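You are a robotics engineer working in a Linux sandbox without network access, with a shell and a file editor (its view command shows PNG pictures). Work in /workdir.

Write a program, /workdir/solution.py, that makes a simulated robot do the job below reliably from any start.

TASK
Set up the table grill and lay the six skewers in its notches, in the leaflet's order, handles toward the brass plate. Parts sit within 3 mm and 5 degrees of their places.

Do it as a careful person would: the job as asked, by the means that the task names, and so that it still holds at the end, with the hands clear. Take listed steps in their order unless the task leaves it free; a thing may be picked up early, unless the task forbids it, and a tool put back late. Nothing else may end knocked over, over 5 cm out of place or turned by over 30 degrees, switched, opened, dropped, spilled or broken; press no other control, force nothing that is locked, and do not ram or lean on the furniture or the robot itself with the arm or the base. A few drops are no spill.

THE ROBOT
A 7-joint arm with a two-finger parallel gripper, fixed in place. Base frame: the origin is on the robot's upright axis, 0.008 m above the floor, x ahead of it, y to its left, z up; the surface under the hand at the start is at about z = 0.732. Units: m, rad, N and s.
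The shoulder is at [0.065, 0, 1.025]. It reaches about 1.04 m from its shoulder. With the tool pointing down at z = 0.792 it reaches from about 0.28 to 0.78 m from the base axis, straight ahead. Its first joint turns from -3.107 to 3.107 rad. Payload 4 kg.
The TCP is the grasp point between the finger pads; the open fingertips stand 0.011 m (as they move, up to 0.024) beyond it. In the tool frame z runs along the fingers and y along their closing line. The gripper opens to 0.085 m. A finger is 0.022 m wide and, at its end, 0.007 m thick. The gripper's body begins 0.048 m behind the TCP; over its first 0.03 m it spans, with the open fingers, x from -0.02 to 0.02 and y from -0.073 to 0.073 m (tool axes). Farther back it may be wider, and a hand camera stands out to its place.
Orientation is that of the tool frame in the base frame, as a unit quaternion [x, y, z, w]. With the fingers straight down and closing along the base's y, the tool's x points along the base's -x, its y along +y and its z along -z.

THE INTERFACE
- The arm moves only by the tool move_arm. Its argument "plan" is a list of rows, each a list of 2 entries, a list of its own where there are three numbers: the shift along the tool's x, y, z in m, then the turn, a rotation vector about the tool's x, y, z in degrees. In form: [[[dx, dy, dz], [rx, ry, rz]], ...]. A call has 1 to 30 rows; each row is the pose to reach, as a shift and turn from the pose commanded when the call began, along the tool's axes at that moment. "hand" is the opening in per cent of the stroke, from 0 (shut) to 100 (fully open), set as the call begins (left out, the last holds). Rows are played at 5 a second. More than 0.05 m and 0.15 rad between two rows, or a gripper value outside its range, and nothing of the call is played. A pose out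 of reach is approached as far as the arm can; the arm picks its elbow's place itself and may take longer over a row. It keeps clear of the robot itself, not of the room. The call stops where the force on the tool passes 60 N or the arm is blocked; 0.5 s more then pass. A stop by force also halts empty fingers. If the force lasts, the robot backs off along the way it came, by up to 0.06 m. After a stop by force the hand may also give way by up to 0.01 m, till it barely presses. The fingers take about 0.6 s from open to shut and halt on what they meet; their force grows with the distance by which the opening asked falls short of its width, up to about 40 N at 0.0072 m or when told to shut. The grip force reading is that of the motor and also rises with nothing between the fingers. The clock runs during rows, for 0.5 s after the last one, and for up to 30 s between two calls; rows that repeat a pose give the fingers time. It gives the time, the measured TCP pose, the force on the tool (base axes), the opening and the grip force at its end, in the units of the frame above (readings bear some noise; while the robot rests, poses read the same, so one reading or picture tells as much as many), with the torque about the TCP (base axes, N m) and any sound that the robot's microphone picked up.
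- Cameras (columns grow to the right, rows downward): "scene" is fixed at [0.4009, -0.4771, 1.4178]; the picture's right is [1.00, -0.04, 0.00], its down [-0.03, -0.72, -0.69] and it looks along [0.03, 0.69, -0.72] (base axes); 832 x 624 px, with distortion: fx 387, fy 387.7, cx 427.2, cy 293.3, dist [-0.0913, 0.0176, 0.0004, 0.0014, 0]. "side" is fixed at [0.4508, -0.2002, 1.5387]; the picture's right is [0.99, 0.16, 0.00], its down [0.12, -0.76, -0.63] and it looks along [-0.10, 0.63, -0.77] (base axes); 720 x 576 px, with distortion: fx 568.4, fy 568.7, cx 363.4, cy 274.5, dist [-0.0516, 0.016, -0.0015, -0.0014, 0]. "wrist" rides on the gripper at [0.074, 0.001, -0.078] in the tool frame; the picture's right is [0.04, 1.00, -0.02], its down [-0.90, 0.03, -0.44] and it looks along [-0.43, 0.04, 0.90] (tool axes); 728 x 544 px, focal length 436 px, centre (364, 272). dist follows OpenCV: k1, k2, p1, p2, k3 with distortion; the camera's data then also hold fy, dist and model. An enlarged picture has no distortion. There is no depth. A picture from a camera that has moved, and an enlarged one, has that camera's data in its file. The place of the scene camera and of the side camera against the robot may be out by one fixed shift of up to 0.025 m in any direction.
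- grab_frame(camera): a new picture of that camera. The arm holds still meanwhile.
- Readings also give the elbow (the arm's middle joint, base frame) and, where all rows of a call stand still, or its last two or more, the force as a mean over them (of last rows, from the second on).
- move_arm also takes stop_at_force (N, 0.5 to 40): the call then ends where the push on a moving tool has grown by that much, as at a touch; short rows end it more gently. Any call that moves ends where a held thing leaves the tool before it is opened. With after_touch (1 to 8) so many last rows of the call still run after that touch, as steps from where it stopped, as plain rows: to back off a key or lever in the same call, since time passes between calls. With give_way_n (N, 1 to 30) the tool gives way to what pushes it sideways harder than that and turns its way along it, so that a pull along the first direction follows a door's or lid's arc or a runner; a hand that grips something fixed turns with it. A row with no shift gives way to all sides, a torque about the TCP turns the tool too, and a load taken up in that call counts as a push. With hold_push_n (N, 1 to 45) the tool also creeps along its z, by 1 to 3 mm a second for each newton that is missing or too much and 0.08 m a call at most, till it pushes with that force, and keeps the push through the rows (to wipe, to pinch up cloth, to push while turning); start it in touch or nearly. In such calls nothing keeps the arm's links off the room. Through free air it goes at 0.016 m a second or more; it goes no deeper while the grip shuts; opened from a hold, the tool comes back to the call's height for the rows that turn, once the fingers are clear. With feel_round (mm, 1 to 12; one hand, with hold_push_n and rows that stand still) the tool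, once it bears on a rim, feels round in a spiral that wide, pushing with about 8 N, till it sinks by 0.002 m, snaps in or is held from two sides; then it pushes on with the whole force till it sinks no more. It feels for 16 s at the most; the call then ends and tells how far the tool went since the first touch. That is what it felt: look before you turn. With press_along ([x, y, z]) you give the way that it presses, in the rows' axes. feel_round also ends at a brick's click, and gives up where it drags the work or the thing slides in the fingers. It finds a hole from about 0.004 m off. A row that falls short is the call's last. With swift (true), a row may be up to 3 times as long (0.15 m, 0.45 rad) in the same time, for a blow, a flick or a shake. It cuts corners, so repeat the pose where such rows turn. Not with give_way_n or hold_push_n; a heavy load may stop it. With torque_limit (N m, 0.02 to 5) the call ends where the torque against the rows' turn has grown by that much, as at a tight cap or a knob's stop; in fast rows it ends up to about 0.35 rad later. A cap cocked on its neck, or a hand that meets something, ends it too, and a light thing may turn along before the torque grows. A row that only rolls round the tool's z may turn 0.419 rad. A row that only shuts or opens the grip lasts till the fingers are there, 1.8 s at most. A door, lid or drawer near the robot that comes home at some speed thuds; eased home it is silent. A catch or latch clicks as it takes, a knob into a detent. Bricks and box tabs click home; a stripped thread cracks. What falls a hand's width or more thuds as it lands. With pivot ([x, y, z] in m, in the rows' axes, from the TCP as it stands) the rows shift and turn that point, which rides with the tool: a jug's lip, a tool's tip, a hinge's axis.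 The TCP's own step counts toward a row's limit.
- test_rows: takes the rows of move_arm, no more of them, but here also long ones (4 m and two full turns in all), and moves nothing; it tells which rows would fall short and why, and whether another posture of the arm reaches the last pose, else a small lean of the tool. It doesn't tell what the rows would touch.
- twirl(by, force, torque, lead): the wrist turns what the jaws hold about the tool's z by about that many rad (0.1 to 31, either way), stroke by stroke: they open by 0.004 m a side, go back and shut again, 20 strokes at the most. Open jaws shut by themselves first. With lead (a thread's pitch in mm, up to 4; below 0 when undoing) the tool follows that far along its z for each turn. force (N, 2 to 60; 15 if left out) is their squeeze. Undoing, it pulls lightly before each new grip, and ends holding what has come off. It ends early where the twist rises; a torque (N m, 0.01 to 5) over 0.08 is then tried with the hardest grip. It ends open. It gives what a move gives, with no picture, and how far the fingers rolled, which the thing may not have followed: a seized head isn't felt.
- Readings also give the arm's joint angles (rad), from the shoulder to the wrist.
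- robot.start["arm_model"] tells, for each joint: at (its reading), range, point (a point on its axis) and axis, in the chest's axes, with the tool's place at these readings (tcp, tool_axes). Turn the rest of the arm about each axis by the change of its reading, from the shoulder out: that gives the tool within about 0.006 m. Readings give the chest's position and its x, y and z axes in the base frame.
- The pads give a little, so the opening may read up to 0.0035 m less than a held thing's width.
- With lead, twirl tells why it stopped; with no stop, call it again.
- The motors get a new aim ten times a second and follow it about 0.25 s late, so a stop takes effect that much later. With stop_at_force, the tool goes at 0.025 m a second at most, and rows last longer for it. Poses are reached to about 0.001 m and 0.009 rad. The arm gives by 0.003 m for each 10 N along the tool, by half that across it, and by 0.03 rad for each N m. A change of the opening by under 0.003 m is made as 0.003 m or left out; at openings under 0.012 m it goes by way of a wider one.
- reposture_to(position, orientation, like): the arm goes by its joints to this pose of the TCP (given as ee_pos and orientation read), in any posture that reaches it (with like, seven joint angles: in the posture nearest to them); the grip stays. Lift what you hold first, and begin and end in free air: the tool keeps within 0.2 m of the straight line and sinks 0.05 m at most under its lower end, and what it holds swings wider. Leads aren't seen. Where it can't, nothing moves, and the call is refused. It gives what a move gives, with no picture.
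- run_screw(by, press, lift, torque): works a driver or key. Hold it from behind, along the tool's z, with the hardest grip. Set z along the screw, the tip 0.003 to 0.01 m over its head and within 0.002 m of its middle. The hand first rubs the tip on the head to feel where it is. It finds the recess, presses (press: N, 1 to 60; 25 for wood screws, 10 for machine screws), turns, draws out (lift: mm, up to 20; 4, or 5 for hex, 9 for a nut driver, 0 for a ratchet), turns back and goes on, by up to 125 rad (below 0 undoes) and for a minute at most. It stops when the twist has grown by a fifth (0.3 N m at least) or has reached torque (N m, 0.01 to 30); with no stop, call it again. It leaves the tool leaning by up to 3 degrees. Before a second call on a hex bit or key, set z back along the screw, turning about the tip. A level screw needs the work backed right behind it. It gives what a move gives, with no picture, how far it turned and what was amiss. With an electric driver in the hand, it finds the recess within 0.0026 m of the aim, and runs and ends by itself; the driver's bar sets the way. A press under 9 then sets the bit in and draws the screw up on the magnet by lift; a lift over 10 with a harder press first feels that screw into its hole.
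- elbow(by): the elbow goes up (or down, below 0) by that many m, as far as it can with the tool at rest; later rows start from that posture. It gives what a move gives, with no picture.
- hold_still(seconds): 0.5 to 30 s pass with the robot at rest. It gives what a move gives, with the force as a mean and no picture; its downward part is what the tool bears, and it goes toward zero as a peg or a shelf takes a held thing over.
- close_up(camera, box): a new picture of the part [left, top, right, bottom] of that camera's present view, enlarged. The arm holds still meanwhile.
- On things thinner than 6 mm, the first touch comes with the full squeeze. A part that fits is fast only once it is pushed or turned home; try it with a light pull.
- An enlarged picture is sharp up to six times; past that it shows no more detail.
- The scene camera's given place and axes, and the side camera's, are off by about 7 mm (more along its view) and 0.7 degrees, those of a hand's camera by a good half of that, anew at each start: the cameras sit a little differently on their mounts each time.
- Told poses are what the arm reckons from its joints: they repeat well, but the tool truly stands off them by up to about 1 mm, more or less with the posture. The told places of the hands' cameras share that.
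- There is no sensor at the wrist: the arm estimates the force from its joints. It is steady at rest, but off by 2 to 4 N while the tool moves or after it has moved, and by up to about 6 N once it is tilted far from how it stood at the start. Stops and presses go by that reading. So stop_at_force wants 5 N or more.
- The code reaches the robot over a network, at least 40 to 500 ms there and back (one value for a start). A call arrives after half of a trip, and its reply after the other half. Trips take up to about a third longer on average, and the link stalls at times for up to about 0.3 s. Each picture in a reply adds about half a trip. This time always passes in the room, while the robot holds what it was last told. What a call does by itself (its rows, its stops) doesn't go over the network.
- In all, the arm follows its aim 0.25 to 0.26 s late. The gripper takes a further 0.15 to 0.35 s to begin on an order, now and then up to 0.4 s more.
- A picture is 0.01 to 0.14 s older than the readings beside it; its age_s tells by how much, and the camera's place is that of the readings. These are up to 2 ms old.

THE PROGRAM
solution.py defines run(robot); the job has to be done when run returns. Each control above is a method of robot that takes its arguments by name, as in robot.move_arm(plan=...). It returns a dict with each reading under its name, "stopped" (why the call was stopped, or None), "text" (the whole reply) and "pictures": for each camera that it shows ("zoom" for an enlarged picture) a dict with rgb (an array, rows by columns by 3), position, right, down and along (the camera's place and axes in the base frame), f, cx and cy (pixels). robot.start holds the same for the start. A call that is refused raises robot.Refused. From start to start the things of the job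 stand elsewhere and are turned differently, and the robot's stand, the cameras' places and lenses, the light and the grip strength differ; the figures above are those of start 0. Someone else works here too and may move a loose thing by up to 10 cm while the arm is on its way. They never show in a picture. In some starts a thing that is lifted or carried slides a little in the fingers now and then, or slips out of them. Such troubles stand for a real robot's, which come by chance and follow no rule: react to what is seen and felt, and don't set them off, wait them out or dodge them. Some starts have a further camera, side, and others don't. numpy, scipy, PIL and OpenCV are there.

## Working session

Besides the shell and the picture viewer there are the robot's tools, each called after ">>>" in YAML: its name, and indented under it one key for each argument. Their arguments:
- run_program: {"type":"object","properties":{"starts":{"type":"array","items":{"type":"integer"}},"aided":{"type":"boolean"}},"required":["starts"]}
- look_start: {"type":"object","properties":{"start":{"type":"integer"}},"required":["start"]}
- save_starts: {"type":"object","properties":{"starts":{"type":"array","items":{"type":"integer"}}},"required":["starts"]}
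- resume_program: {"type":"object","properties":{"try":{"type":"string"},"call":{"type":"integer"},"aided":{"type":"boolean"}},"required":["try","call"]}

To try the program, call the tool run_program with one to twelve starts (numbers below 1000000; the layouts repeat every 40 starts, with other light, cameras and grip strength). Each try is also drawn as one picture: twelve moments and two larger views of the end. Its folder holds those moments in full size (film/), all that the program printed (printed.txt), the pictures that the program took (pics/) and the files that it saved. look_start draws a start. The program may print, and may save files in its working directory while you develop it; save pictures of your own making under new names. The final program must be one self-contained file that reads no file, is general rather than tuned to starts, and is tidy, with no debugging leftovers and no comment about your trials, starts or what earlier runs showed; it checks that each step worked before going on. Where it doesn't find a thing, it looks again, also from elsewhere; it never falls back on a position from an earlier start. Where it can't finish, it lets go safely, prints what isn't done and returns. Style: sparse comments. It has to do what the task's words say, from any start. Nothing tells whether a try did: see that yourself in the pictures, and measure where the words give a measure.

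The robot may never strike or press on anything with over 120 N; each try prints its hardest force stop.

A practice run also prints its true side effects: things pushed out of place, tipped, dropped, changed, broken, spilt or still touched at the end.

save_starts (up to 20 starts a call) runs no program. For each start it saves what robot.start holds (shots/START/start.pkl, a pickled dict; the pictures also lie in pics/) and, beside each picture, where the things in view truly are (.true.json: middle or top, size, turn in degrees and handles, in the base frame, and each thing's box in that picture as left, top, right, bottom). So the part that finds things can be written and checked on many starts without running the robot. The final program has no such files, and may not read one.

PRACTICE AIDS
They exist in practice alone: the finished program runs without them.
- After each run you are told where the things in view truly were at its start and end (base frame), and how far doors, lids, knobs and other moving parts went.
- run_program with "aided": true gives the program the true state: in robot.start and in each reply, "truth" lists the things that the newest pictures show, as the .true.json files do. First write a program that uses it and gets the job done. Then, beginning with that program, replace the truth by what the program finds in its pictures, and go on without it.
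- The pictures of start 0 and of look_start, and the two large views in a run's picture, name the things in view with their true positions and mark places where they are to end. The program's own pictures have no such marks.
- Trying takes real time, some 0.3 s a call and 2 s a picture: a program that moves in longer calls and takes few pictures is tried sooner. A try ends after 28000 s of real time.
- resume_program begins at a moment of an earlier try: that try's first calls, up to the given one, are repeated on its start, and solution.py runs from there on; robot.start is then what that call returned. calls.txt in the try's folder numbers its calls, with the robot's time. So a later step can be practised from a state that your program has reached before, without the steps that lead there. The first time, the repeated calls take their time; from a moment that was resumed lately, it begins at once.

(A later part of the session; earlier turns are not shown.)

```bash
cd /workdir && ls -la src dev runs && wc -l src/*.py
```

```text
dev:
total 112
drwxr-xr-x 2 agent agent 4096 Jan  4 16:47 .
drwxr-xr-x 9 agent agent 4096 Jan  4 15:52 ..
-rw-r--r-- 1 agent agent 2881 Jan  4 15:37 base.py
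-rwxr-xr-x 1 agent agent  252 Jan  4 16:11 build.sh
-rw-r--r-- 1 agent agent 4131 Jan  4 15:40 cal.py
-rw-r--r-- 1 agent agent 1246 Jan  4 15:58 collect.py
-rw-r--r-- 1 agent agent 1672 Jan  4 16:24 exp_grip.py
-rw-r--r-- 1 agent agent 2037 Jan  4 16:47 exp_rail.py
-rw-r--r-- 1 agent agent 1803 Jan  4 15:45 geo.py
-rw-r--r-- 1 agent agent  660 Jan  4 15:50 geo2.py
-rw-r--r-- 1 agent agent 4360 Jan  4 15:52 gfit.py
-rw-r--r-- 1 agent agent 1299 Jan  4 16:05 gfit2.py
-rw-r--r-- 1 agent agent 1152 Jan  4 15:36 leaf.py
-rw-r--r-- 1 agent agent 3487 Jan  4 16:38 lib.py
-rw-r--r-- 1 agent agent  661 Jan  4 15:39 lm.py
-rw-r--r-- 1 agent agent 1193 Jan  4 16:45 log.py
-rw-r--r-- 1 agent agent  685 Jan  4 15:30 ls.py
-rw-r--r-- 1 agent agent  597 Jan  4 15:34 m.py
-rw-r--r-- 1 agent agent  469 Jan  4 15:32 mont.py
-rw-r--r-- 1 agent agent  291 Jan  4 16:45 show.py
-rw-r--r-- 1 agent agent 1274 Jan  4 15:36 stats.py
-rw-r--r-- 1 agent agent 1159 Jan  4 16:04 t_cal.py
-rw-r--r-- 1 agent agent 1953 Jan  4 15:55 t_det.py
-rw-r--r-- 1 agent agent 1333 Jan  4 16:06 t_det2.py
-rw-r--r-- 1 agent agent 2387 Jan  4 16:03 t_f.py
-rw-r--r-- 1 agent agent 3398 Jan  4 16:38 wrap.py

runs:
total 80
drwxr-xr-x 20 agent agent 4096 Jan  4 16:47 .
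drwxr-xr-x  9 agent agent 4096 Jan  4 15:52 ..
drwxr-xr-x  4 agent agent 4096 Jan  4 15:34 003_start0
drwxr-xr-x  4 agent agent 4096 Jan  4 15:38 004_start1
drwxr-xr-x  4 agent agent 4096 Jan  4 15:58 005_start14
drwxr-xr-x  4 agent agent 4096 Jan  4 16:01 005_start22
drwxr-xr-x  4 agent agent 4096 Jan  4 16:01 005_start37
drwxr-xr-x  4 agent agent 4096 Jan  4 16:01 005_start6
drwxr-xr-x  4 agent agent 4096 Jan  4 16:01 005_start8
drwxr-xr-x  4 agent agent 4096 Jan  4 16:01 005_start9
drwxr-xr-x  4 agent agent 4096 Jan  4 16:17 006_start0
drwxr-xr-x  4 agent agent 4096 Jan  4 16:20 007_start0
drwxr-xr-x  4 agent agent 4096 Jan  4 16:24 008_start0
drwxr-xr-x  4 agent agent 4096 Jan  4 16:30 009_start22
drwxr-xr-x  4 agent agent 4096 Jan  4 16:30 009_start4
drwxr-xr-x  4 agent agent 4096 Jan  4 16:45 010_start0
drwxr-xr-x  4 agent agent 4096 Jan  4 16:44 010_start14
drwxr-xr-x  4 agent agent 4096 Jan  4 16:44 010_start17
drwxr-xr-x  4 agent agent 4096 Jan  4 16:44 010_start18
drwxr-xr-x  4 agent agent 4096 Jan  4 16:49 011_start4

src:
total 76
drwxr-xr-x 2 agent agent  4096 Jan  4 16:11 .
drwxr-xr-x 9 agent agent  4096 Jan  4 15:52 ..
-rw-r--r-- 1 agent agent  1526 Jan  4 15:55 00_head.py
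-rw-r--r-- 1 agent agent  6919 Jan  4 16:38 10_shapes.py
-rw-r--r-- 1 agent agent 11254 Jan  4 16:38 20_vision.py
-rw-r--r-- 1 agent agent  6010 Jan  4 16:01 30_detect.py
-rw-r--r-- 1 agent agent  7584 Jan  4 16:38 40_arm.py
-rw-r--r-- 1 agent agent  8405 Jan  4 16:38 50_scene.py
-rw-r--r-- 1 agent agent  3561 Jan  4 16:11 60_grasp.py
-rw-r--r-- 1 agent agent  8294 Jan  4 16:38 70_job.py
   69 src/00_head.py
  134 src/10_shapes.py
  205 src/20_vision.py
  106 src/30_detect.py
  159 src/40_arm.py
  148 src/50_scene.py
   66 src/60_grasp.py
  171 src/70_job.py
 1058 total
```

```bash
cd /workdir && cat src/00_head.py src/10_shapes.py src/20_vision.py
```

```text
"""Set up the table grill: two baskets, two rails, then six skewers in the leaflet's order."""
import itertools

import cv2
import numpy as np
from scipy import fft, ndimage
from scipy.optimize import least_squares
from scipy.sparse import coo_matrix
from scipy.sparse.csgraph import connected_components
from scipy.spatial.transform import Rotation

MM = 0.001
DEG = np.pi / 180
UP = np.array([0.0, 0.0, 1.0])


class Trouble(Exception):
    """A step did not work out."""


# ---------------------------------------------------------------- poses (4 x 4 matrices)

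def wrap(angle):
    return (angle + np.pi) % (2 * np.pi) - np.pi


def unit(v):
    return v / np.maximum(np.linalg.norm(v, axis=-1, keepdims=True), 1e-12)


def heading(angle):
    return np.array([np.cos(angle), np.sin(angle), 0.0])


def frame(shift=(0, 0, 0), turn=(0, 0, 0)):
    pose = np.eye(4)
    pose[:3, :3] = Rotation.from_rotvec(turn).as_matrix()
    pose[:3, 3] = shift
    return pose


def inverse(pose):
    return np.linalg.inv(pose)


def apply(pose, points):
    return np.asarray(points, float) @ pose[:3, :3].T + pose[:3, 3]


def turn_of(pose):
    return Rotation.from_matrix(pose[:3, :3]).as_rotvec()


def yaw_of(pose):
    return np.arctan2(pose[1, 0], pose[0, 0])


def raised(pose, height):
    return frame(UP * height) @ pose


def apart(a, b):
    """Distance and angle between two poses."""
    step = inverse(a) @ b
    return np.linalg.norm(step[:3, 3]), np.linalg.norm(turn_of(step))


HALF_TURN = frame(turn=UP * np.pi)


# ---------------------------------------------------------------- the parts, in mm at nominal size

RIM, FLOOR, PIN_TOP = 74.7, 26.0, 86.2
PIN_X, PIN_Y, BAY_X = 121.7, 56.9, 65.7
RAIL_TOP, NOTCH_FLOOR, NOTCH_PITCH = 26.0, 16.0, 40.0
BASKET_RIM, TAB_TOP = 26.2, 49.7
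FOOD_R, HANDLE_R, ROD_R, PLATE_FLOOR, PLATE_RIM = 10.5, 5.9, 1.6, 4.3, 6.3
NOTCHES = (np.arange(6) - 2.5) * NOTCH_PITCH


def edge(a, b, count, weight=1.0, ridge=0, radius=0.0, lip=0.0):
    """Samples on a straight edge, on the outline of a rod of some radius, or on the lip of a rod's end."""
    a, b = np.array(a, float), np.array(b, float)
    along = (np.arange(count)[:, None] + 0.5) / count
    return np.c_[a + along * (b - a), np.tile([*unit(b - a), weight, ridge, radius, lip], (count, 1))]


def arc(centre, radius, degrees, weight=1.0):
    return np.array([[*(centre + radius * heading(a * DEG)), *heading((a + 90) * DEG), weight, 0, 0, 0]
                     for a in degrees])


def mirrored(edges):
    return np.vstack([np.vstack(edges) * [x, y, 1, x, y, 1, 1, 1, 1, 1] for x in (1, -1) for y in (1, -1)])


class Shape:
    """Edges seen from above, boxes of known tone (x0, x1, half width, sign) and solid boxes."""

    def __init__(self, name, edges, levels, tone, patches, solids, turns):
        self.name, self.levels, self.tone, self.patches, self.turns = name, levels, tone, patches, turns
        self.points, self.tangents = edges[:, :3] * MM, edges[:, 3:6]
        self.weights, self.ridge = edges[:, 6], edges[:, 7] > 0
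        self.radius, self.lip = edges[:, 8] * MM, edges[:, 9] * MM
        self.solids = np.array(solids, float) * MM


def grill_shape(rails=()):
    """The grill, with a rail on its rim at each of these y."""
    edges = mirrored([edge((0, 63.5, RIM), (132, 63.5, RIM), 20), edge((134.3, 32, RIM), (134.3, 62, RIM), 8),
                      edge((134.3, 0, RIM), (134.3, 28, RIM), 4, 0.3), edge((0, 50.1, RIM), (126, 50.1, RIM), 12, 0.5),
                      edge((128.7, 0, RIM), (128.7, 48, RIM), 8, 0.5), edge((149.4, 0, 66), (149.4, 28, 66), 6),
                      edge((140, 29.8, 66), (148, 29.8, 66), 2),
                      arc(np.array([PIN_X, PIN_Y, PIN_TOP - 0.5]), 2.9, range(0, 360, 45), 0.5)])
    for y in rails:
        edges = np.vstack([edges[np.abs(edges[:, 1] - y) > 8], rail_edges() + np.r_[0, y, RIM, np.zeros(7)]])
    return Shape("grill", edges, (RIM, 66, RIM + RAIL_TOP)[:2 + bool(rails)], "dark",
                 [(-130, 130, 60, 1), (-150, 150, 85, -1)],
                 [((-134, -64, 0), (134, 64, FLOOR)), ((-134, 50, 0), (134, 64, RIM)), ((-134, -64, 0), (134, -50, RIM)),
                  ((128, -64, 0), (134, 64, RIM)), ((-134, -64, 0), (-128, 64, RIM)),
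                  ((134, -30, 55), (150, 30, 67)), ((-150, -30, 55), (-134, 30, 67))], 180)


def basket_shape():
    edges = [edge((0, 46.9, BASKET_RIM), (55, 46.9, BASKET_RIM), 12, ridge=1),
             edge((59.9, 0, BASKET_RIM), (59.9, 42, BASKET_RIM), 10, ridge=1),
             edge((0, 12, TAB_TOP - 1), (5, 12, TAB_TOP - 1), 2, 0.4),
             edge((7, 0, TAB_TOP - 1), (7, 10, TAB_TOP - 1), 3, 0.4)]
    return Shape("basket", mirrored(edges), (BASKET_RIM, TAB_TOP - 1), "dark",
                 [(-56, 56, 43, 1), (-78, 78, 65, -1)],
                 [((-61, -48, 0), (61, 48, 28)), ((-7, -12, 0), (7, 12, 50))], 180)


def rail_edges():
    top, low = RAIL_TOP, NOTCH_FLOOR
    edges = [arc(np.array([PIN_X, 0, low]), 3.5, range(15, 150, 30)), edge((131, 0, low), (131, 6, low), 3, 1.5),
             edge((119, 7, low), (130, 7, low), 3)]
    for i in range(4):
        a = max(0.0, (i - 0.5) * NOTCH_PITCH + 5.8)
        b = min(113.0, (i + 0.5) * NOTCH_PITCH - 5.8)
        edges += [edge((a + 0.5, 7, top), (b - 0.5, 7, top), int((b - a) / 4.5))]
        edges += [edge((x, 0, top), (x, 6, top), 2) for x in (a, b) if x]
    return mirrored(edges)


def rail_shape():
    return Shape("rail", rail_edges(), (RAIL_TOP, NOTCH_FLOOR), "grey", [(-113, 113, 6, 1), (-113, 113, 16, -1)],
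                 [((-131, -7, 0), (131, 7, RAIL_TOP))], 180)


def skewer_shape():
    """The origin is the middle of the food; x runs from the handle to the tip."""
    edges = []
    for a, b, radius, count, weight in ((-120, -88, HANDLE_R, 10, 1), (-73, -43, ROD_R, 6, 0.6),
                                        (-34, 34, FOOD_R, 16, 0.6), (43, 68, ROD_R, 5, 0.5)):
        edges += [edge((a, 0, 0), (b, 0, 0), count, weight, radius=side * radius) for side in (1, -1)]
    edges += [edge((-127, -2.5, 0), (-127, 2.5, 0), 4, 1.5, lip=2.5)]
    for side in (1, -1):
        edges += [edge((-76.9, side * 1.6, 0), (-76.9, side * 3.2, 0), 2, 1.5, lip=-2)]
        edges += [edge((38.6 * end, side * 2.5, 0), (38.6 * end, side * 5.5, 0), 2, lip=-6 * end) for end in (1, -1)]
    return Shape("skewer", np.vstack(edges), (0,), "food", [(-36, 36, 8, 1), (-50, 50, 19, -1)],
                 [((-39, -11, -11), (39, 11, 11)), ((-126, -6, -6), (-76, 6, 6)), ((-76, -2, -2), (76, 2, 2))], 360)


def leaflet_shape():
    """The leaflet's drawing of the finished grill from above, with the whole sheet as its solid."""
    edges = [mirrored([edge((0, 63.5, 0), (132, 63.5, 0), 14), edge((134.3, 32, 0), (134.3, 62, 0), 5),
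                       edge((149.4, 0, 0), (149.4, 28, 0), 5)])]
    for x in NOTCHES:
        edges += [edge((x + side * HANDLE_R, -122, 0), (x + side * HANDLE_R, -86, 0), 5) for side in (1, -1)]
        edges += [edge((x + side * FOOD_R, -32, 0), (x + side * FOOD_R, 32, 0), 5, 0.5) for side in (1, -1)]
    return Shape("leaflet", np.vstack(edges), (0,), "food", [(-110, 110, 35, 1), (-150, 150, 60, -1)],
                 [((-860, -190, -100), (200, 590, 0))], 360)


GRILL, BASKET, RAIL, SKEWER, LEAFLET = grill_shape(), basket_shape(), rail_shape(), skewer_shape(), leaflet_shape()


class Thing:
    def __init__(self, shape, pose, scale, support=0.0, seen=0.0, kind=None):
        self.shape, self.pose, self.scale = shape, pose, scale
        self.support, self.seen, self.kind = support, seen, kind or shape.name

    @property
    def place(self):
        return self.pose[:3, 3]

    def at(self, pose):
        return Thing(self.shape, pose, self.scale, self.support, self.seen, self.kind)

    def point(self, millimetres):
        return apply(self.pose, np.asarray(millimetres) * MM * self.scale)

    def boxes(self):
        return [apply(self.pose, np.array(list(itertools.product(*box.T))) * self.scale) for box in self.shape.solids]

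    def distance(self, points):
        """How far points are from this thing's solid boxes; negative inside."""
        local = apply(inverse(self.pose), points)[..., None, :]
        low, high = self.shape.solids[:, 0] * self.scale, self.shape.solids[:, 1] * self.scale
        gap = np.maximum(low - local, local - high)
        return (np.linalg.norm(np.maximum(gap, 0), axis=-1) + np.minimum(gap.max(-1), 0)).min(-1)


# ---------------------------------------------------------------- pictures

STROKE = 0.085


def fingertip(opening):
    """How far the fingertips stand beyond the TCP."""
    return np.sqrt(0.0575 ** 2 - (opening / 2 - 0.0056) ** 2) - 0.033


def finger_hulls(opening):
    """Corners of the convex pieces of both fingers, in tool axes."""
    half, tip = opening / 2, fingertip(opening)
    pad = [(0.012, half - 0.0005, tip + 0.001), (0.012, half + 0.009, tip + 0.001),
           (0.012, half - 0.0005, tip - 0.04), (0.012, half + 0.016, tip - 0.04)]
    knuckle = [(0.014, half + 0.002, tip - 0.036), (0.014, half + 0.018, tip - 0.034),
               (0.015, half + 0.033, tip - 0.047), (0.015, 0.063 + half / 4, -0.062 - half / 2),
               (0.021, half + 0.001, tip - 0.042), (0.021, 0.004, -0.08)]
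    return [np.array([(sx * x, sy * y, z) for x, y, z in piece for sx in (1, -1)])
            for piece in (pad, knuckle) for sy in (1, -1)]


def sample(image, pixels):
    flat = np.nan_to_num(pixels.reshape(len(pixels), -1, 2)).clip(-1e4, 1e4).astype(np.float32)
    values = cv2.remap(image, flat, None, cv2.INTER_LINEAR, borderMode=cv2.BORDER_REPLICATE)
    return values.reshape(pixels.shape[:-1] + image.shape[2:])


def camera_pose(picture):
    axes = np.column_stack([picture["right"], picture["down"], picture["along"]])
    return frame(picture["position"], Rotation.from_matrix(axes).as_rotvec())


class View:
    """A wrist picture. Its tones are log brightness, red over green, and green over blue."""

    def __init__(self, picture, tool, opening, correction):
        self.rgb, self.told_f = np.asarray(picture["rgb"]), picture["f"]
        self.centre = np.array([picture["cx"], picture["cy"]]) - 0.5
        self.told, self.tool, self.opening = camera_pose(picture), tool, opening
        logs = np.log(self.rgb.astype(np.float32) + 12)
        self.tones = logs @ np.float32([[1 / 3, 1, 0], [1 / 3, -1, 1], [1 / 3, 0, -1]])
        self.correct(correction)

    def correct(self, correction):
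        error = np.zeros(7) if correction is None else correction
        self.pose, self.f = self.told @ frame(error[:3], error[3:6]), self.told_f * (1 + error[6])
        self.clear = np.zeros(self.rgb.shape[:2], np.float32)
        self.clear[4:-4, 4:-4] = 1
        for hull in finger_hulls(self.opening):
            self.hide(apply(self.tool, hull), 45 if correction is None else 7)

    def hide(self, corners, border=7):
        outline = cv2.convexHull(self.project(corners).clip(-5000, 5000).astype(np.int32))
        cv2.fillConvexPoly(self.clear, outline, 0)
        cv2.polylines(self.clear, [outline], True, 0, border)

    def project(self, points):
        local = (points - self.pose[:3, 3]) @ self.pose[:3, :3]
        return local[..., :2] / np.maximum(local[..., 2:], 0.005) * self.f + self.centre

    def rays(self, pixels):
        return unit(np.c_[(pixels - self.centre) / self.f, np.ones(len(pixels))] @ self.pose[:3, :3].T)

    def shows(self, points):
        return sample(self.clear, self.project(points)) > 0.99


def landmarks(view):
    keys, codes = cv2.SIFT_create(2000, 3, 0.015, 10, 1.6, True).detectAndCompute(
        cv2.cvtColor(view.rgb, cv2.COLOR_RGB2GRAY), view.clear.astype(np.uint8))
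    if len(keys) < 3:
        return np.zeros((0, 2)), np.zeros((0, 128))
    return np.array([key.pt for key in keys]), np.sqrt(codes / codes.sum(1, keepdims=True))


def link_landmarks(views, marks, tolerance):
    """Landmarks seen in three views or more: the track, view and pixel of each sighting."""
    first = np.cumsum([0] + [len(pixels) for pixels, _ in marks])
    rays = [view.rays(pixels) for view, (pixels, _) in zip(views, marks)]
    links = [np.zeros((2, 0), int)]
    for i, j in itertools.combinations(np.flatnonzero(np.diff(first)), 2):
        base = views[j].pose[:3, 3] - views[i].pose[:3, 3]
        alike = (marks[i][1] @ marks[j][1].T) * (np.abs(unit(np.cross(base, rays[i])) @ rays[j].T) < tolerance)
        best, top = alike.argmax(1), np.partition(alike, -2, axis=1)
        a = np.flatnonzero((alike.argmax(0)[best] == np.arange(len(best))) & (top[:, -1] > 0.88)
                           & (1 - top[:, -1] < 0.7 * (1 - top[:, -2])))
        b = best[a]
        across = np.cross(rays[i][a], rays[j][b])
        depth = (np.cross(base, rays[j][b]) * across).sum(1) / ((across ** 2).sum(1) + 1e-12)
        near = (depth > 0.15) & (depth < 1.2)
        links.append(np.array([a[near] + first[i], b[near] + first[j]]))
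    links = np.hstack(links)
    count, track = connected_components(coo_matrix((np.ones(links.shape[1]), tuple(links)), (first[-1],) * 2), False)
    which = np.repeat(np.arange(len(views)), np.diff(first))
    table = np.zeros((count, len(views)), int)
    np.add.at(table, (track, which), 1)
    good = ((table.max(1) == 1) & (table.sum(1) >= 3))[track]
    return track[good], which[good], np.vstack([pixels for pixels, _ in marks])[good]


def adjust_bundle(views, track, which, pixels, correction, spreads):
    told = np.array([view.told for view in views])

    def triangulate(x):
        slopes = (pixels - views[0].centre) / (views[0].told_f * (1 + x[6]))
        cameras = (told @ frame(x[:3], x[3:6]))[which]
        axes, eye = cameras[:, :3, :3], cameras[:, :3, 3]
        ray = unit(np.einsum("nij,nj->ni", axes, np.c_[slopes, np.ones(len(slopes))]))
        weight = np.ones(len(ray))
        for _ in range(2):
            flat = (np.eye(3) - ray[:, :, None] * ray[:, None, :]) * weight[:, None, None]
            left, right = np.zeros((track.max() + 1, 3, 3)), np.zeros((track.max() + 1, 3, 1))
            np.add.at(left, track, flat)
            np.add.at(right, track, flat @ eye[..., None])
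            points = np.linalg.solve(left + 1e-9 * np.eye(3), right)[..., 0]
            weight = 1 / ((points[track] - eye) ** 2).sum(1)
        local = np.einsum("nij,ni->nj", axes, points[track] - eye)
        return points, (local[:, :2] / local[:, 2:] - slopes) * views[0].told_f

    for spread in spreads:
        kept, track = np.unique(track, return_inverse=True)
        if len(kept) < 20:
            raise Trouble("too few landmarks to calibrate the hand camera")
        correction = least_squares(lambda x: triangulate(x)[1].ravel(), correction, loss="cauchy",
                                   f_scale=spread, x_scale=MM, max_nfev=15).x
        points, errors = triangulate(correction)
        worst = np.zeros(len(points))
        np.maximum.at(worst, track, np.linalg.norm(errors, axis=1))
        keep = worst[track] < 3 * spread
        track, which, pixels = track[keep], which[keep], pixels[keep]
    return correction, points[worst < 1]


def calibrate(views):
    """The camera's error (shift, turn, focal length) that makes all views agree, and the landmarks' places."""
    marks, correction = [landmarks(view) for view in views], np.zeros(7)
    for tolerance, spreads in ((0.08, (4, 1, 0.5)), (0.006, (0.6, 0.4, 0.4))):
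        correction, points = adjust_bundle(views, *link_landmarks(views, marks, tolerance), correction, spreads)
        for view in views:
            view.correct(correction)
    return correction, points


# ---------------------------------------------------------------- fitting a shape to the edges in pictures

EDGE_GAIN = {"skewer": (0.6, 1.5, 1.5)}


def match_edges(view, thing, reach):
    """For each edge sample: its place, the picture's normal there, how far off the edge is, how clear it is."""
    shape, eye = thing.shape, view.pose[:3, 3]
    points = apply(thing.pose, shape.points * thing.scale)
    tangents = shape.tangents @ thing.pose[:3, :3].T
    points = points + unit(np.cross(tangents, points - eye)) * (shape.radius * thing.scale)[:, None]
    points += np.outer(np.sign((eye - points) @ thing.pose[:3, 0]) * shape.lip * thing.scale, thing.pose[:3, 2])
    pixels = view.project(points)
    along = unit(view.project(points + tangents * MM) - pixels)
    normal = along[:, ::-1] * [1, -1]
    per_pixel = np.maximum((points - eye) @ view.pose[:3, 2], 0.03) / view.f
    shown = sample(view.clear, pixels) > 0.99
    span = np.clip(reach / per_pixel, 1.5, 40)[:, None]
    steps = np.arange(-2 * int(span.max()) - 10, 2 * int(span.max()) + 11) / 2
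    line = pixels[:, None] + steps[:, None] * normal[:, None]
    profile = np.mean([sample(view.tones, line + along[:, None] * side) for side in (-2, -1, 0, 1, 2)], axis=0)
    slope = ndimage.gaussian_filter1d(profile, 1.7, axis=1, order=1) * EDGE_GAIN.get(shape.name, (1, 1.3, 1.3))
    strength = 2 * np.linalg.norm(slope, axis=2)
    if shape.ridge.any():
        width = np.clip(1.6 * MM / np.median(per_pixel), 2, 8)
        bright = profile[shape.ridge, :, 0]
        crest = ndimage.gaussian_filter1d(bright, width, axis=1) - ndimage.gaussian_filter1d(bright, 1.6 * width, axis=1)
        strength[shape.ridge] = np.maximum(crest, 0)
    peak = (strength >= np.roll(strength, 1, 1)) & (strength > np.roll(strength, -1, 1)) & (np.abs(steps) <= span)
    merit = (peak & (sample(view.clear, line) > 0.99)) * strength / (strength + 0.08) * np.exp(-0.8 * (steps / span) ** 2)
    rows, best = np.arange(len(points)), merit.argmax(1).clip(1, len(steps) - 2)
    a, b, c = (strength[rows, best + i] for i in (-1, 0, 1))
    offset = (steps[best] + np.clip(0.25 * (a - c) / np.minimum(a - 2 * b + c, -1e-9), -0.5, 0.5)) * per_pixel
    clarity = b * b / (b * b + 0.03 ** 2) * (merit[rows, best] > 0) * shown
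    direction = np.c_[normal, -((pixels - view.centre) * normal).sum(1) / view.f] @ view.pose[:3, :3].T
    return points, direction, offset, clarity, shown, np.hypot(0.5 * per_pixel, 0.25 * MM)


def fit(views, guess, leeway, reach=4 * MM):
    """Refine a thing's pose. Leeway: its x, y, z (mm), turns about them (degrees) and size (per cent)."""
    leeway = np.maximum(np.array(leeway) * [MM, MM, MM, DEG, DEG, DEG, 0.01], 1e-7)
    thing, change, weights = guess.at(guess.pose), np.zeros(7), guess.shape.weights
    for span in [reach, *np.geomspace(reach, MM, 5)]:
        matches = [match_edges(view, thing, span) for view in views]
        points, direction, offset, clarity, shown, noise = (np.concatenate(part) for part in zip(*matches))
        local, direction = apply(inverse(thing.pose), points), direction @ thing.pose[:3, :3]
        jacobian = np.c_[direction, np.cross(local, direction), (local * direction).sum(1)]
        share, step = np.tile(weights, len(views)), np.zeros(7)
        for soft in (span, span / 2, span / 4, span / 4):
            miss = offset - jacobian @ step
            weight = 0.25 * share * clarity / noise ** 2 / (1 + miss ** 2 / (soft ** 2 + noise ** 2)) ** 2
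            step = np.linalg.solve(jacobian.T @ (jacobian * weight[:, None]) + np.diag(leeway ** -2),
                                   jacobian.T @ (weight * offset) - change / leeway ** 2)
        change += step
        thing.pose, thing.scale = thing.pose @ frame(step[:3], step[3:6]), thing.scale * (1 + step[6])
    agree = clarity * np.exp(-0.5 * ((offset - jacobian @ step) / (2 * noise)) ** 2)
    thing.support = (share * agree).sum() / max((share * shown).sum(), 1e-9)
    thing.seen = (weights * shown.reshape(len(views), -1).any(0)).sum() / weights.sum()
    return thing
```

```bash
cd /workdir && cat src/30_detect.py src/40_arm.py
```

```text
# ---------------------------------------------------------------- searching a picture for a shape

FLAT = (20, 20, 0, 0, 0, 10, 0)


class Palette:
    """The tones of white and of the table top under this light."""

    def __init__(self, views, table):
        grid = np.stack(np.meshgrid(*[np.arange(-1, 1, 0.008)] * 2, [table]), -1).reshape(-1, 1, 3)
        grid = grid[np.abs(np.hypot(grid[:, 0, 0], grid[:, 0, 1]) - 0.62) < 0.2][::2]
        tones = np.vstack([sample(cv2.blur(v.tones, (5, 5)), v.project(grid))[v.shows(grid)] for v in views])
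        tones = tones[tones[:, 0] < np.log(250)]
        bright = tones[tones[:, 0] > np.percentile(tones[:, 0], 75)]
        warmth = bright[:, 1:].sum(1)
        self.white = np.median(bright[warmth <= np.percentile(warmth, 30)], axis=0)
        warm = (tones - self.white)[:, 1:].sum(1) > 0.25
        self.wood = np.median(tones[warm] if warm.any() else tones, axis=0)

    def likeness(self, tone, tones):
        colour, wood = (tones - self.white)[..., 1:], (self.wood - self.white)[1:]
        if tone == "food":
            beyond = colour - np.clip(colour @ wood / (wood @ wood), 0, 1)[..., None] * wood
            return np.clip(np.linalg.norm(beyond, axis=-1) / 0.25 - 0.3, 0, 1)
        grey = np.clip(1.5 - 1.6 * np.linalg.norm(colour, axis=-1) / np.linalg.norm(wood), 0, 1)
        return grey if tone == "grey" else grey * np.clip((self.wood[0] + 0.35 - tones[..., 0]) / 0.35, 0, 1)

    def food(self, view, points):
        """Which food shows at these points, by the vote of their hues."""
        colour = (sample(cv2.blur(view.tones, (3, 3)), view.project(points)) - self.white)[view.shows(points), 1:]
        hue = np.arctan2(colour[:, 1], colour[:, 0])[np.linalg.norm(colour, axis=1) > 0.25] / DEG
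        votes = {"mince": np.sum((hue > -25) & (hue < 38)), "chicken": np.sum((hue > 48) & (hue < 95)),
                 "pepper": np.sum(hue > 105)}
        kind = max(votes, key=votes.get)
        return kind if votes[kind] > 0.3 * max(len(colour), 10) else None


def plane_maps(view, palette, tone, grid):
    """Edge directions (as doubled angles) and a tone on a grid of points, at half the grid's resolution."""
    pixels = view.project(grid)
    tones = cv2.GaussianBlur(sample(view.tones, pixels), (0, 0), 0.8)
    shown = cv2.erode(sample(view.clear, pixels), np.ones((3, 3)))
    dx, dy = (cv2.Sobel(tones, -1, i, 1 - i, scale=1 / 8) for i in (1, 0))
    power = (dx * dx + dy * dy).sum(2) + 0.05 ** 2
    maps = [(dx * dx - dy * dy).sum(2) / power * shown, 2 * (dx * dy).sum(2) / power * shown]
    maps = [m - 0.7 * cv2.blur(m, (21, 21)) for m in maps] + [(palette.likeness(tone, tones) - 0.3) * shown]
    return [cv2.GaussianBlur(m.astype(np.float32), (0, 0), 1.2)[::2, ::2] for m in maps]


def templates(shape, scale, yaw, cell, size):
    """The counterparts of plane_maps for each level of a shape, wrapped round the origin."""
    spin = frame(turn=UP * yaw)[:2, :2]

    def stamp(points, values):
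        image = np.zeros(size, np.float32)
        at = np.round(points @ spin.T * scale / cell).astype(int)
        np.add.at(image, (at[:, 1] % size[0], at[:, 0] % size[1]), values)
        return image

    doubled = 2 * (np.arctan2(shape.tangents[:, 1], shape.tangents[:, 0]) + yaw) + np.pi
    on_level = [np.abs(shape.points[:, 2] - level * MM) < 0.1 * MM for level in shape.levels]
    weights = shape.weights / shape.weights[np.any(on_level, axis=0)].sum()
    outline = (shape.points + np.cross(shape.tangents, UP) * shape.radius[:, None])[:, :2]
    images = [stamp(outline[on], (weights * wave(doubled))[on]) for on in on_level for wave in (np.cos, np.sin)]
    pitch = 0.7 * cell / scale / MM
    spots = np.stack(np.meshgrid(np.arange(-160, 160, pitch), np.arange(-90, 90, pitch)), -1).reshape(-1, 2)
    sign = np.zeros(len(spots))
    for low, high, half, value in shape.patches[::-1]:
        sign[(spots[:, 0] > low) & (spots[:, 0] < high) & (np.abs(spots[:, 1]) < half)] = value
    values = 0.4 * ((sign > 0) / (sign > 0).sum() - (sign < 0) / (sign < 0).sum())
    return images + [stamp(spots[sign != 0] * MM, values[sign != 0])]


def search(view, palette, shape, plane, scales, count, radius=0.6, cell=2.5 * MM, yaws=None):
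    """The likeliest poses of a shape that lies on a plane, within a radius of the plane's origin."""
    coarse = np.stack(np.meshgrid(*[np.linspace(-radius, radius, 41)] * 2, [0]), -1)[:, :, 0]
    shown = coarse[view.shows(apply(plane, coarse))]
    if len(shown) < 20:
        return []
    low, high = shown.min(0) - radius / 20, shown.max(0) + radius / 20
    xs, ys = (np.arange(low[i], high[i], cell / 2) for i in (0, 1))
    layers = [plane_maps(view, palette, shape.tone,
                         apply(plane, np.stack(np.meshgrid(xs, ys, [level * MM * np.mean(scales)]), -1)[:, :, 0]))
              for level in shape.levels]
    maps = [m for layer in layers for m in layer[:2]] + [layers[0][2]]
    rows, cols = maps[0].shape
    size = [fft.next_fast_len(n + int(0.16 * max(scales) / cell), True) for n in (rows, cols)]
    spectra = fft.rfft2(np.array(maps), size)
    options = list(itertools.product(scales, np.arange(0, shape.turns, 3) * DEG if yaws is None else yaws))
    best, choice = np.full((rows, cols), -1.0), np.zeros((rows, cols), int)
    for i, (scale, yaw) in enumerate(options):
        pattern = fft.rfft2(np.array(templates(shape, scale, yaw, cell, size)))
        score = fft.irfft2((spectra * pattern.conj()).sum(0), size)[:rows, :cols]
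        choice[score > best] = i
        best = np.maximum(best, score)
    peaks = np.argwhere(best == ndimage.maximum_filter(best, 9))
    found = []
    for row, col in sorted(peaks, key=lambda at: -best[at[0], at[1]])[:count]:
        scale, yaw = options[choice[row, col]]
        found.append(Thing(shape, plane @ frame((xs[2 * col], ys[2 * row], 0), UP * yaw), scale, best[row, col]))
    return found


FOOD_SPOTS = np.array([(x, y, 5) for x in range(-32, 33, 2) for y in (-4, 0, 4)])


# ---------------------------------------------------------------- the arm

DOWN = np.diag([1.0, -1.0, -1.0, 1.0])


class Slipped(Trouble):
    """The held thing has left the fingers."""


def split(pose):
    """A tool's orientation as a yaw, and a lean about a level axis that turns with the yaw."""
    upright = pose @ DOWN
    _, _, z, w = Rotation.from_matrix(upright[:3, :3]).as_quat()
    yaw = 2 * np.arctan2(z, w)
    return yaw, turn_of(frame(turn=-UP * yaw) @ upright)


class Arm:
    def __init__(self, robot):
        self.robot, self.correction, self.held_width = robot, None, None
        start, model = robot.start, robot.start["arm_model"]
        joints = np.array(model["point"])
        self.shoulder = np.array(start["chest position"]) + [*joints[0, :2], joints[1, 2]]
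        self.reach = np.linalg.norm(joints[3] - joints[1]) + np.linalg.norm(joints[5] - joints[3]) - 0.004
        self.hand_length = np.linalg.norm(model["tcp"] - joints[5])
        self.note(start)
        self.aim = self.pose
        self.mount = inverse(self.pose) @ camera_pose(start["pictures"]["wrist"])

    def note(self, reply):
        self.pose = frame(reply["ee_pos"], Rotation.from_quat(reply["orientation"]).as_rotvec())
        self.opening, self.squeeze = reply["width"], reply["gripper_force"]
        self.joints, self.reply = reply["joint angles"], reply

    def look(self):
        picture = self.robot.grab_frame(camera="wrist")["pictures"]["wrist"]
        return View(picture, self.pose, self.opening, self.correction)

    def polar(self, point):
        x, y = (point - self.shoulder)[:2]
        return np.hypot(x, y), np.arctan2(y, x)

    def wrist(self, pose):
        return pose[:3, 3] - self.hand_length * pose[:3, 2]

    def spare_reach(self, pose):
        return self.reach - np.linalg.norm(self.wrist(pose) - self.shoulder)

    def twist(self, pose):
        """About what the last joint reads at this pose: nought with the camera on the far side."""
        return wrap(split(pose)[0] - self.polar(self.wrist(pose))[1])

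    def facing(self, point, twist, lean):
        """A tool orientation for working at a point, with the fingers leaning away from the robot."""
        azimuth = self.polar(point)[1]
        return frame(turn=heading(azimuth - np.pi / 2) * lean) @ frame(turn=UP * (azimuth + twist)) @ DOWN

    def with_camera_at(self, eye, orientation):
        return self.within_reach(frame(eye - (orientation @ self.mount)[:3, 3]) @ orientation, 0.012)

    def within_reach(self, pose, spare=0.0):
        radius, azimuth = self.polar(self.wrist(pose))
        most = np.sqrt(max((self.reach - spare) ** 2 - (self.wrist(pose) - self.shoulder)[2] ** 2, 0.01))
        return frame(heading(azimuth) * min(0, most - radius)) @ pose

    def play(self, poses, **options):
        """Run through these poses; tells why the arm stopped, if it did."""
        for first in range(0, len(poses), 30):
            chunk = poses[first:first + 30]
            steps = [inverse(self.aim) @ pose for pose in chunk]
            self.note(self.robot.move_arm(plan=[[s[:3, 3].tolist(), (turn_of(s) / DEG).tolist()] for s in steps],
                                          **options))
            shift, turn = apart(self.pose, chunk[-1])
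            stopped = self.reply["stopped"]
            self.aim = self.pose if stopped or shift > 4 * MM or turn > 1.5 * DEG else chunk[-1]
            if self.held_width and (self.opening < self.held_width / 2 or self.squeeze < 0.6):
                raise Slipped("the part slipped out of the fingers")
            if stopped:
                return stopped
        return None

    @staticmethod
    def line(start, end, stride=0.035, swing=0.12):
        shift, turn = apart(start, end)
        count = max(1, int(np.ceil(max(shift / stride, turn / swing))))
        step = inverse(start) @ end
        return [start @ frame(step[:3, 3] * i / count, turn_of(step) * i / count) for i in range(1, count + 1)]

    def move(self, target, stride=0.035, **options):
        return self.play(self.line(self.aim, target, stride), **options)

    def travel(self, target, height, radius):
        """Go up to a height, draw in to a radius, swing round the base, and come down on the target."""
        def state(pose, twist):
            distance, azimuth = self.polar(pose[:3, 3])
            yaw, lean = split(pose)
            return np.array([distance, azimuth, pose[2, 3], twist + wrap(yaw - azimuth - twist), *lean])

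        def pose_at(s):
            place = [*(self.shoulder + s[0] * heading(s[1]))[:2], s[2]]
            return self.within_reach(frame(place, UP * (s[1] + s[3])) @ frame(turn=s[4:]) @ DOWN)

        start = state(self.aim, self.joints[6] + wrap(self.twist(self.aim) - self.joints[6]))
        end = state(target, self.twist(target))
        if abs(end[3] - start[3]) > 340 * DEG and abs(self.twist(target)) > 172 * DEG:
            end[3] = start[3] + wrap(end[3] - start[3])
        corners = [start, start.copy(), start.copy(), end.copy(), end.copy(), end]
        for corner in corners[1:5]:
            corner[2] = max(corner[2], height)
        if abs(end[3] - start[3]) > 30 * DEG or abs(end[1] - start[1]) > 10 * DEG:
            for corner in corners[2:4]:
                corner[0] = min(corner[0], radius + 0.7 * (corner[2] - height))
        poses = [self.aim]
        for a, b in zip(corners, corners[1:]):
            count = int(np.ceil(np.linalg.norm((b - a) / [0.035, 0.06, 0.035, 0.115, 0.1, 0.1, 0.1]) - 1e-6))
            for i in range(1, count + 1):
                poses += self.line(poses[-1], pose_at(a + (b - a) * i / count), 0.048, 0.145)
        poses += self.line(poses[-1], target)
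        return self.play(poses[1:])

    def settle(self, target, points, tolerance, tries):
        """Correct the aim until these points, fixed to the tool, stand where the target puts them."""
        for _ in range(tries):
            if np.linalg.norm((apply(self.pose, points) - apply(target, points))[:, :2], axis=1).max() < tolerance:
                break
            error = inverse(self.pose) @ target
            stopped = self.move(self.aim @ frame(0.7 * error[:3, 3], 0.7 * turn_of(error)))
            if stopped:
                return stopped
        return None

    def grip(self, opening):
        self.play([self.aim], hand=float(np.clip(100 * opening / STROKE, 0, 100)))

    def release(self, opening):
        self.held_width = None
        for _ in range(3):
            self.grip(opening)
            if self.opening > opening - 2.5 * MM:
                return
        raise Trouble("the fingers did not open")

    def unfold(self):
        """Take an elbow-up posture that leaves the last joint half a turn each way."""
        here = np.clip(self.polar(self.pose[:3, 3])[1], -80 * DEG, 80 * DEG)
        for share, (radius, rise) in itertools.product((1, 0.7, 0.4), ((0.48, 0.15), (0.55, 0.2))):
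            azimuth = share * here
            place = self.shoulder + radius * heading(azimuth) + rise * UP
            target = frame(place) @ self.facing(place, 0, 20 * DEG)
            try:
                self.note(self.robot.reposture_to(position=place.tolist(), like=[azimuth, 0.2, 0, 1.3, 0, 1.2, 0],
                                                  orientation=Rotation.from_matrix(target[:3, :3]).as_quat().tolist()))
            except self.robot.Refused:
                continue
            self.aim = self.pose if self.reply["stopped"] else target
            return
        raise Trouble("the arm found no way into its working posture")
```

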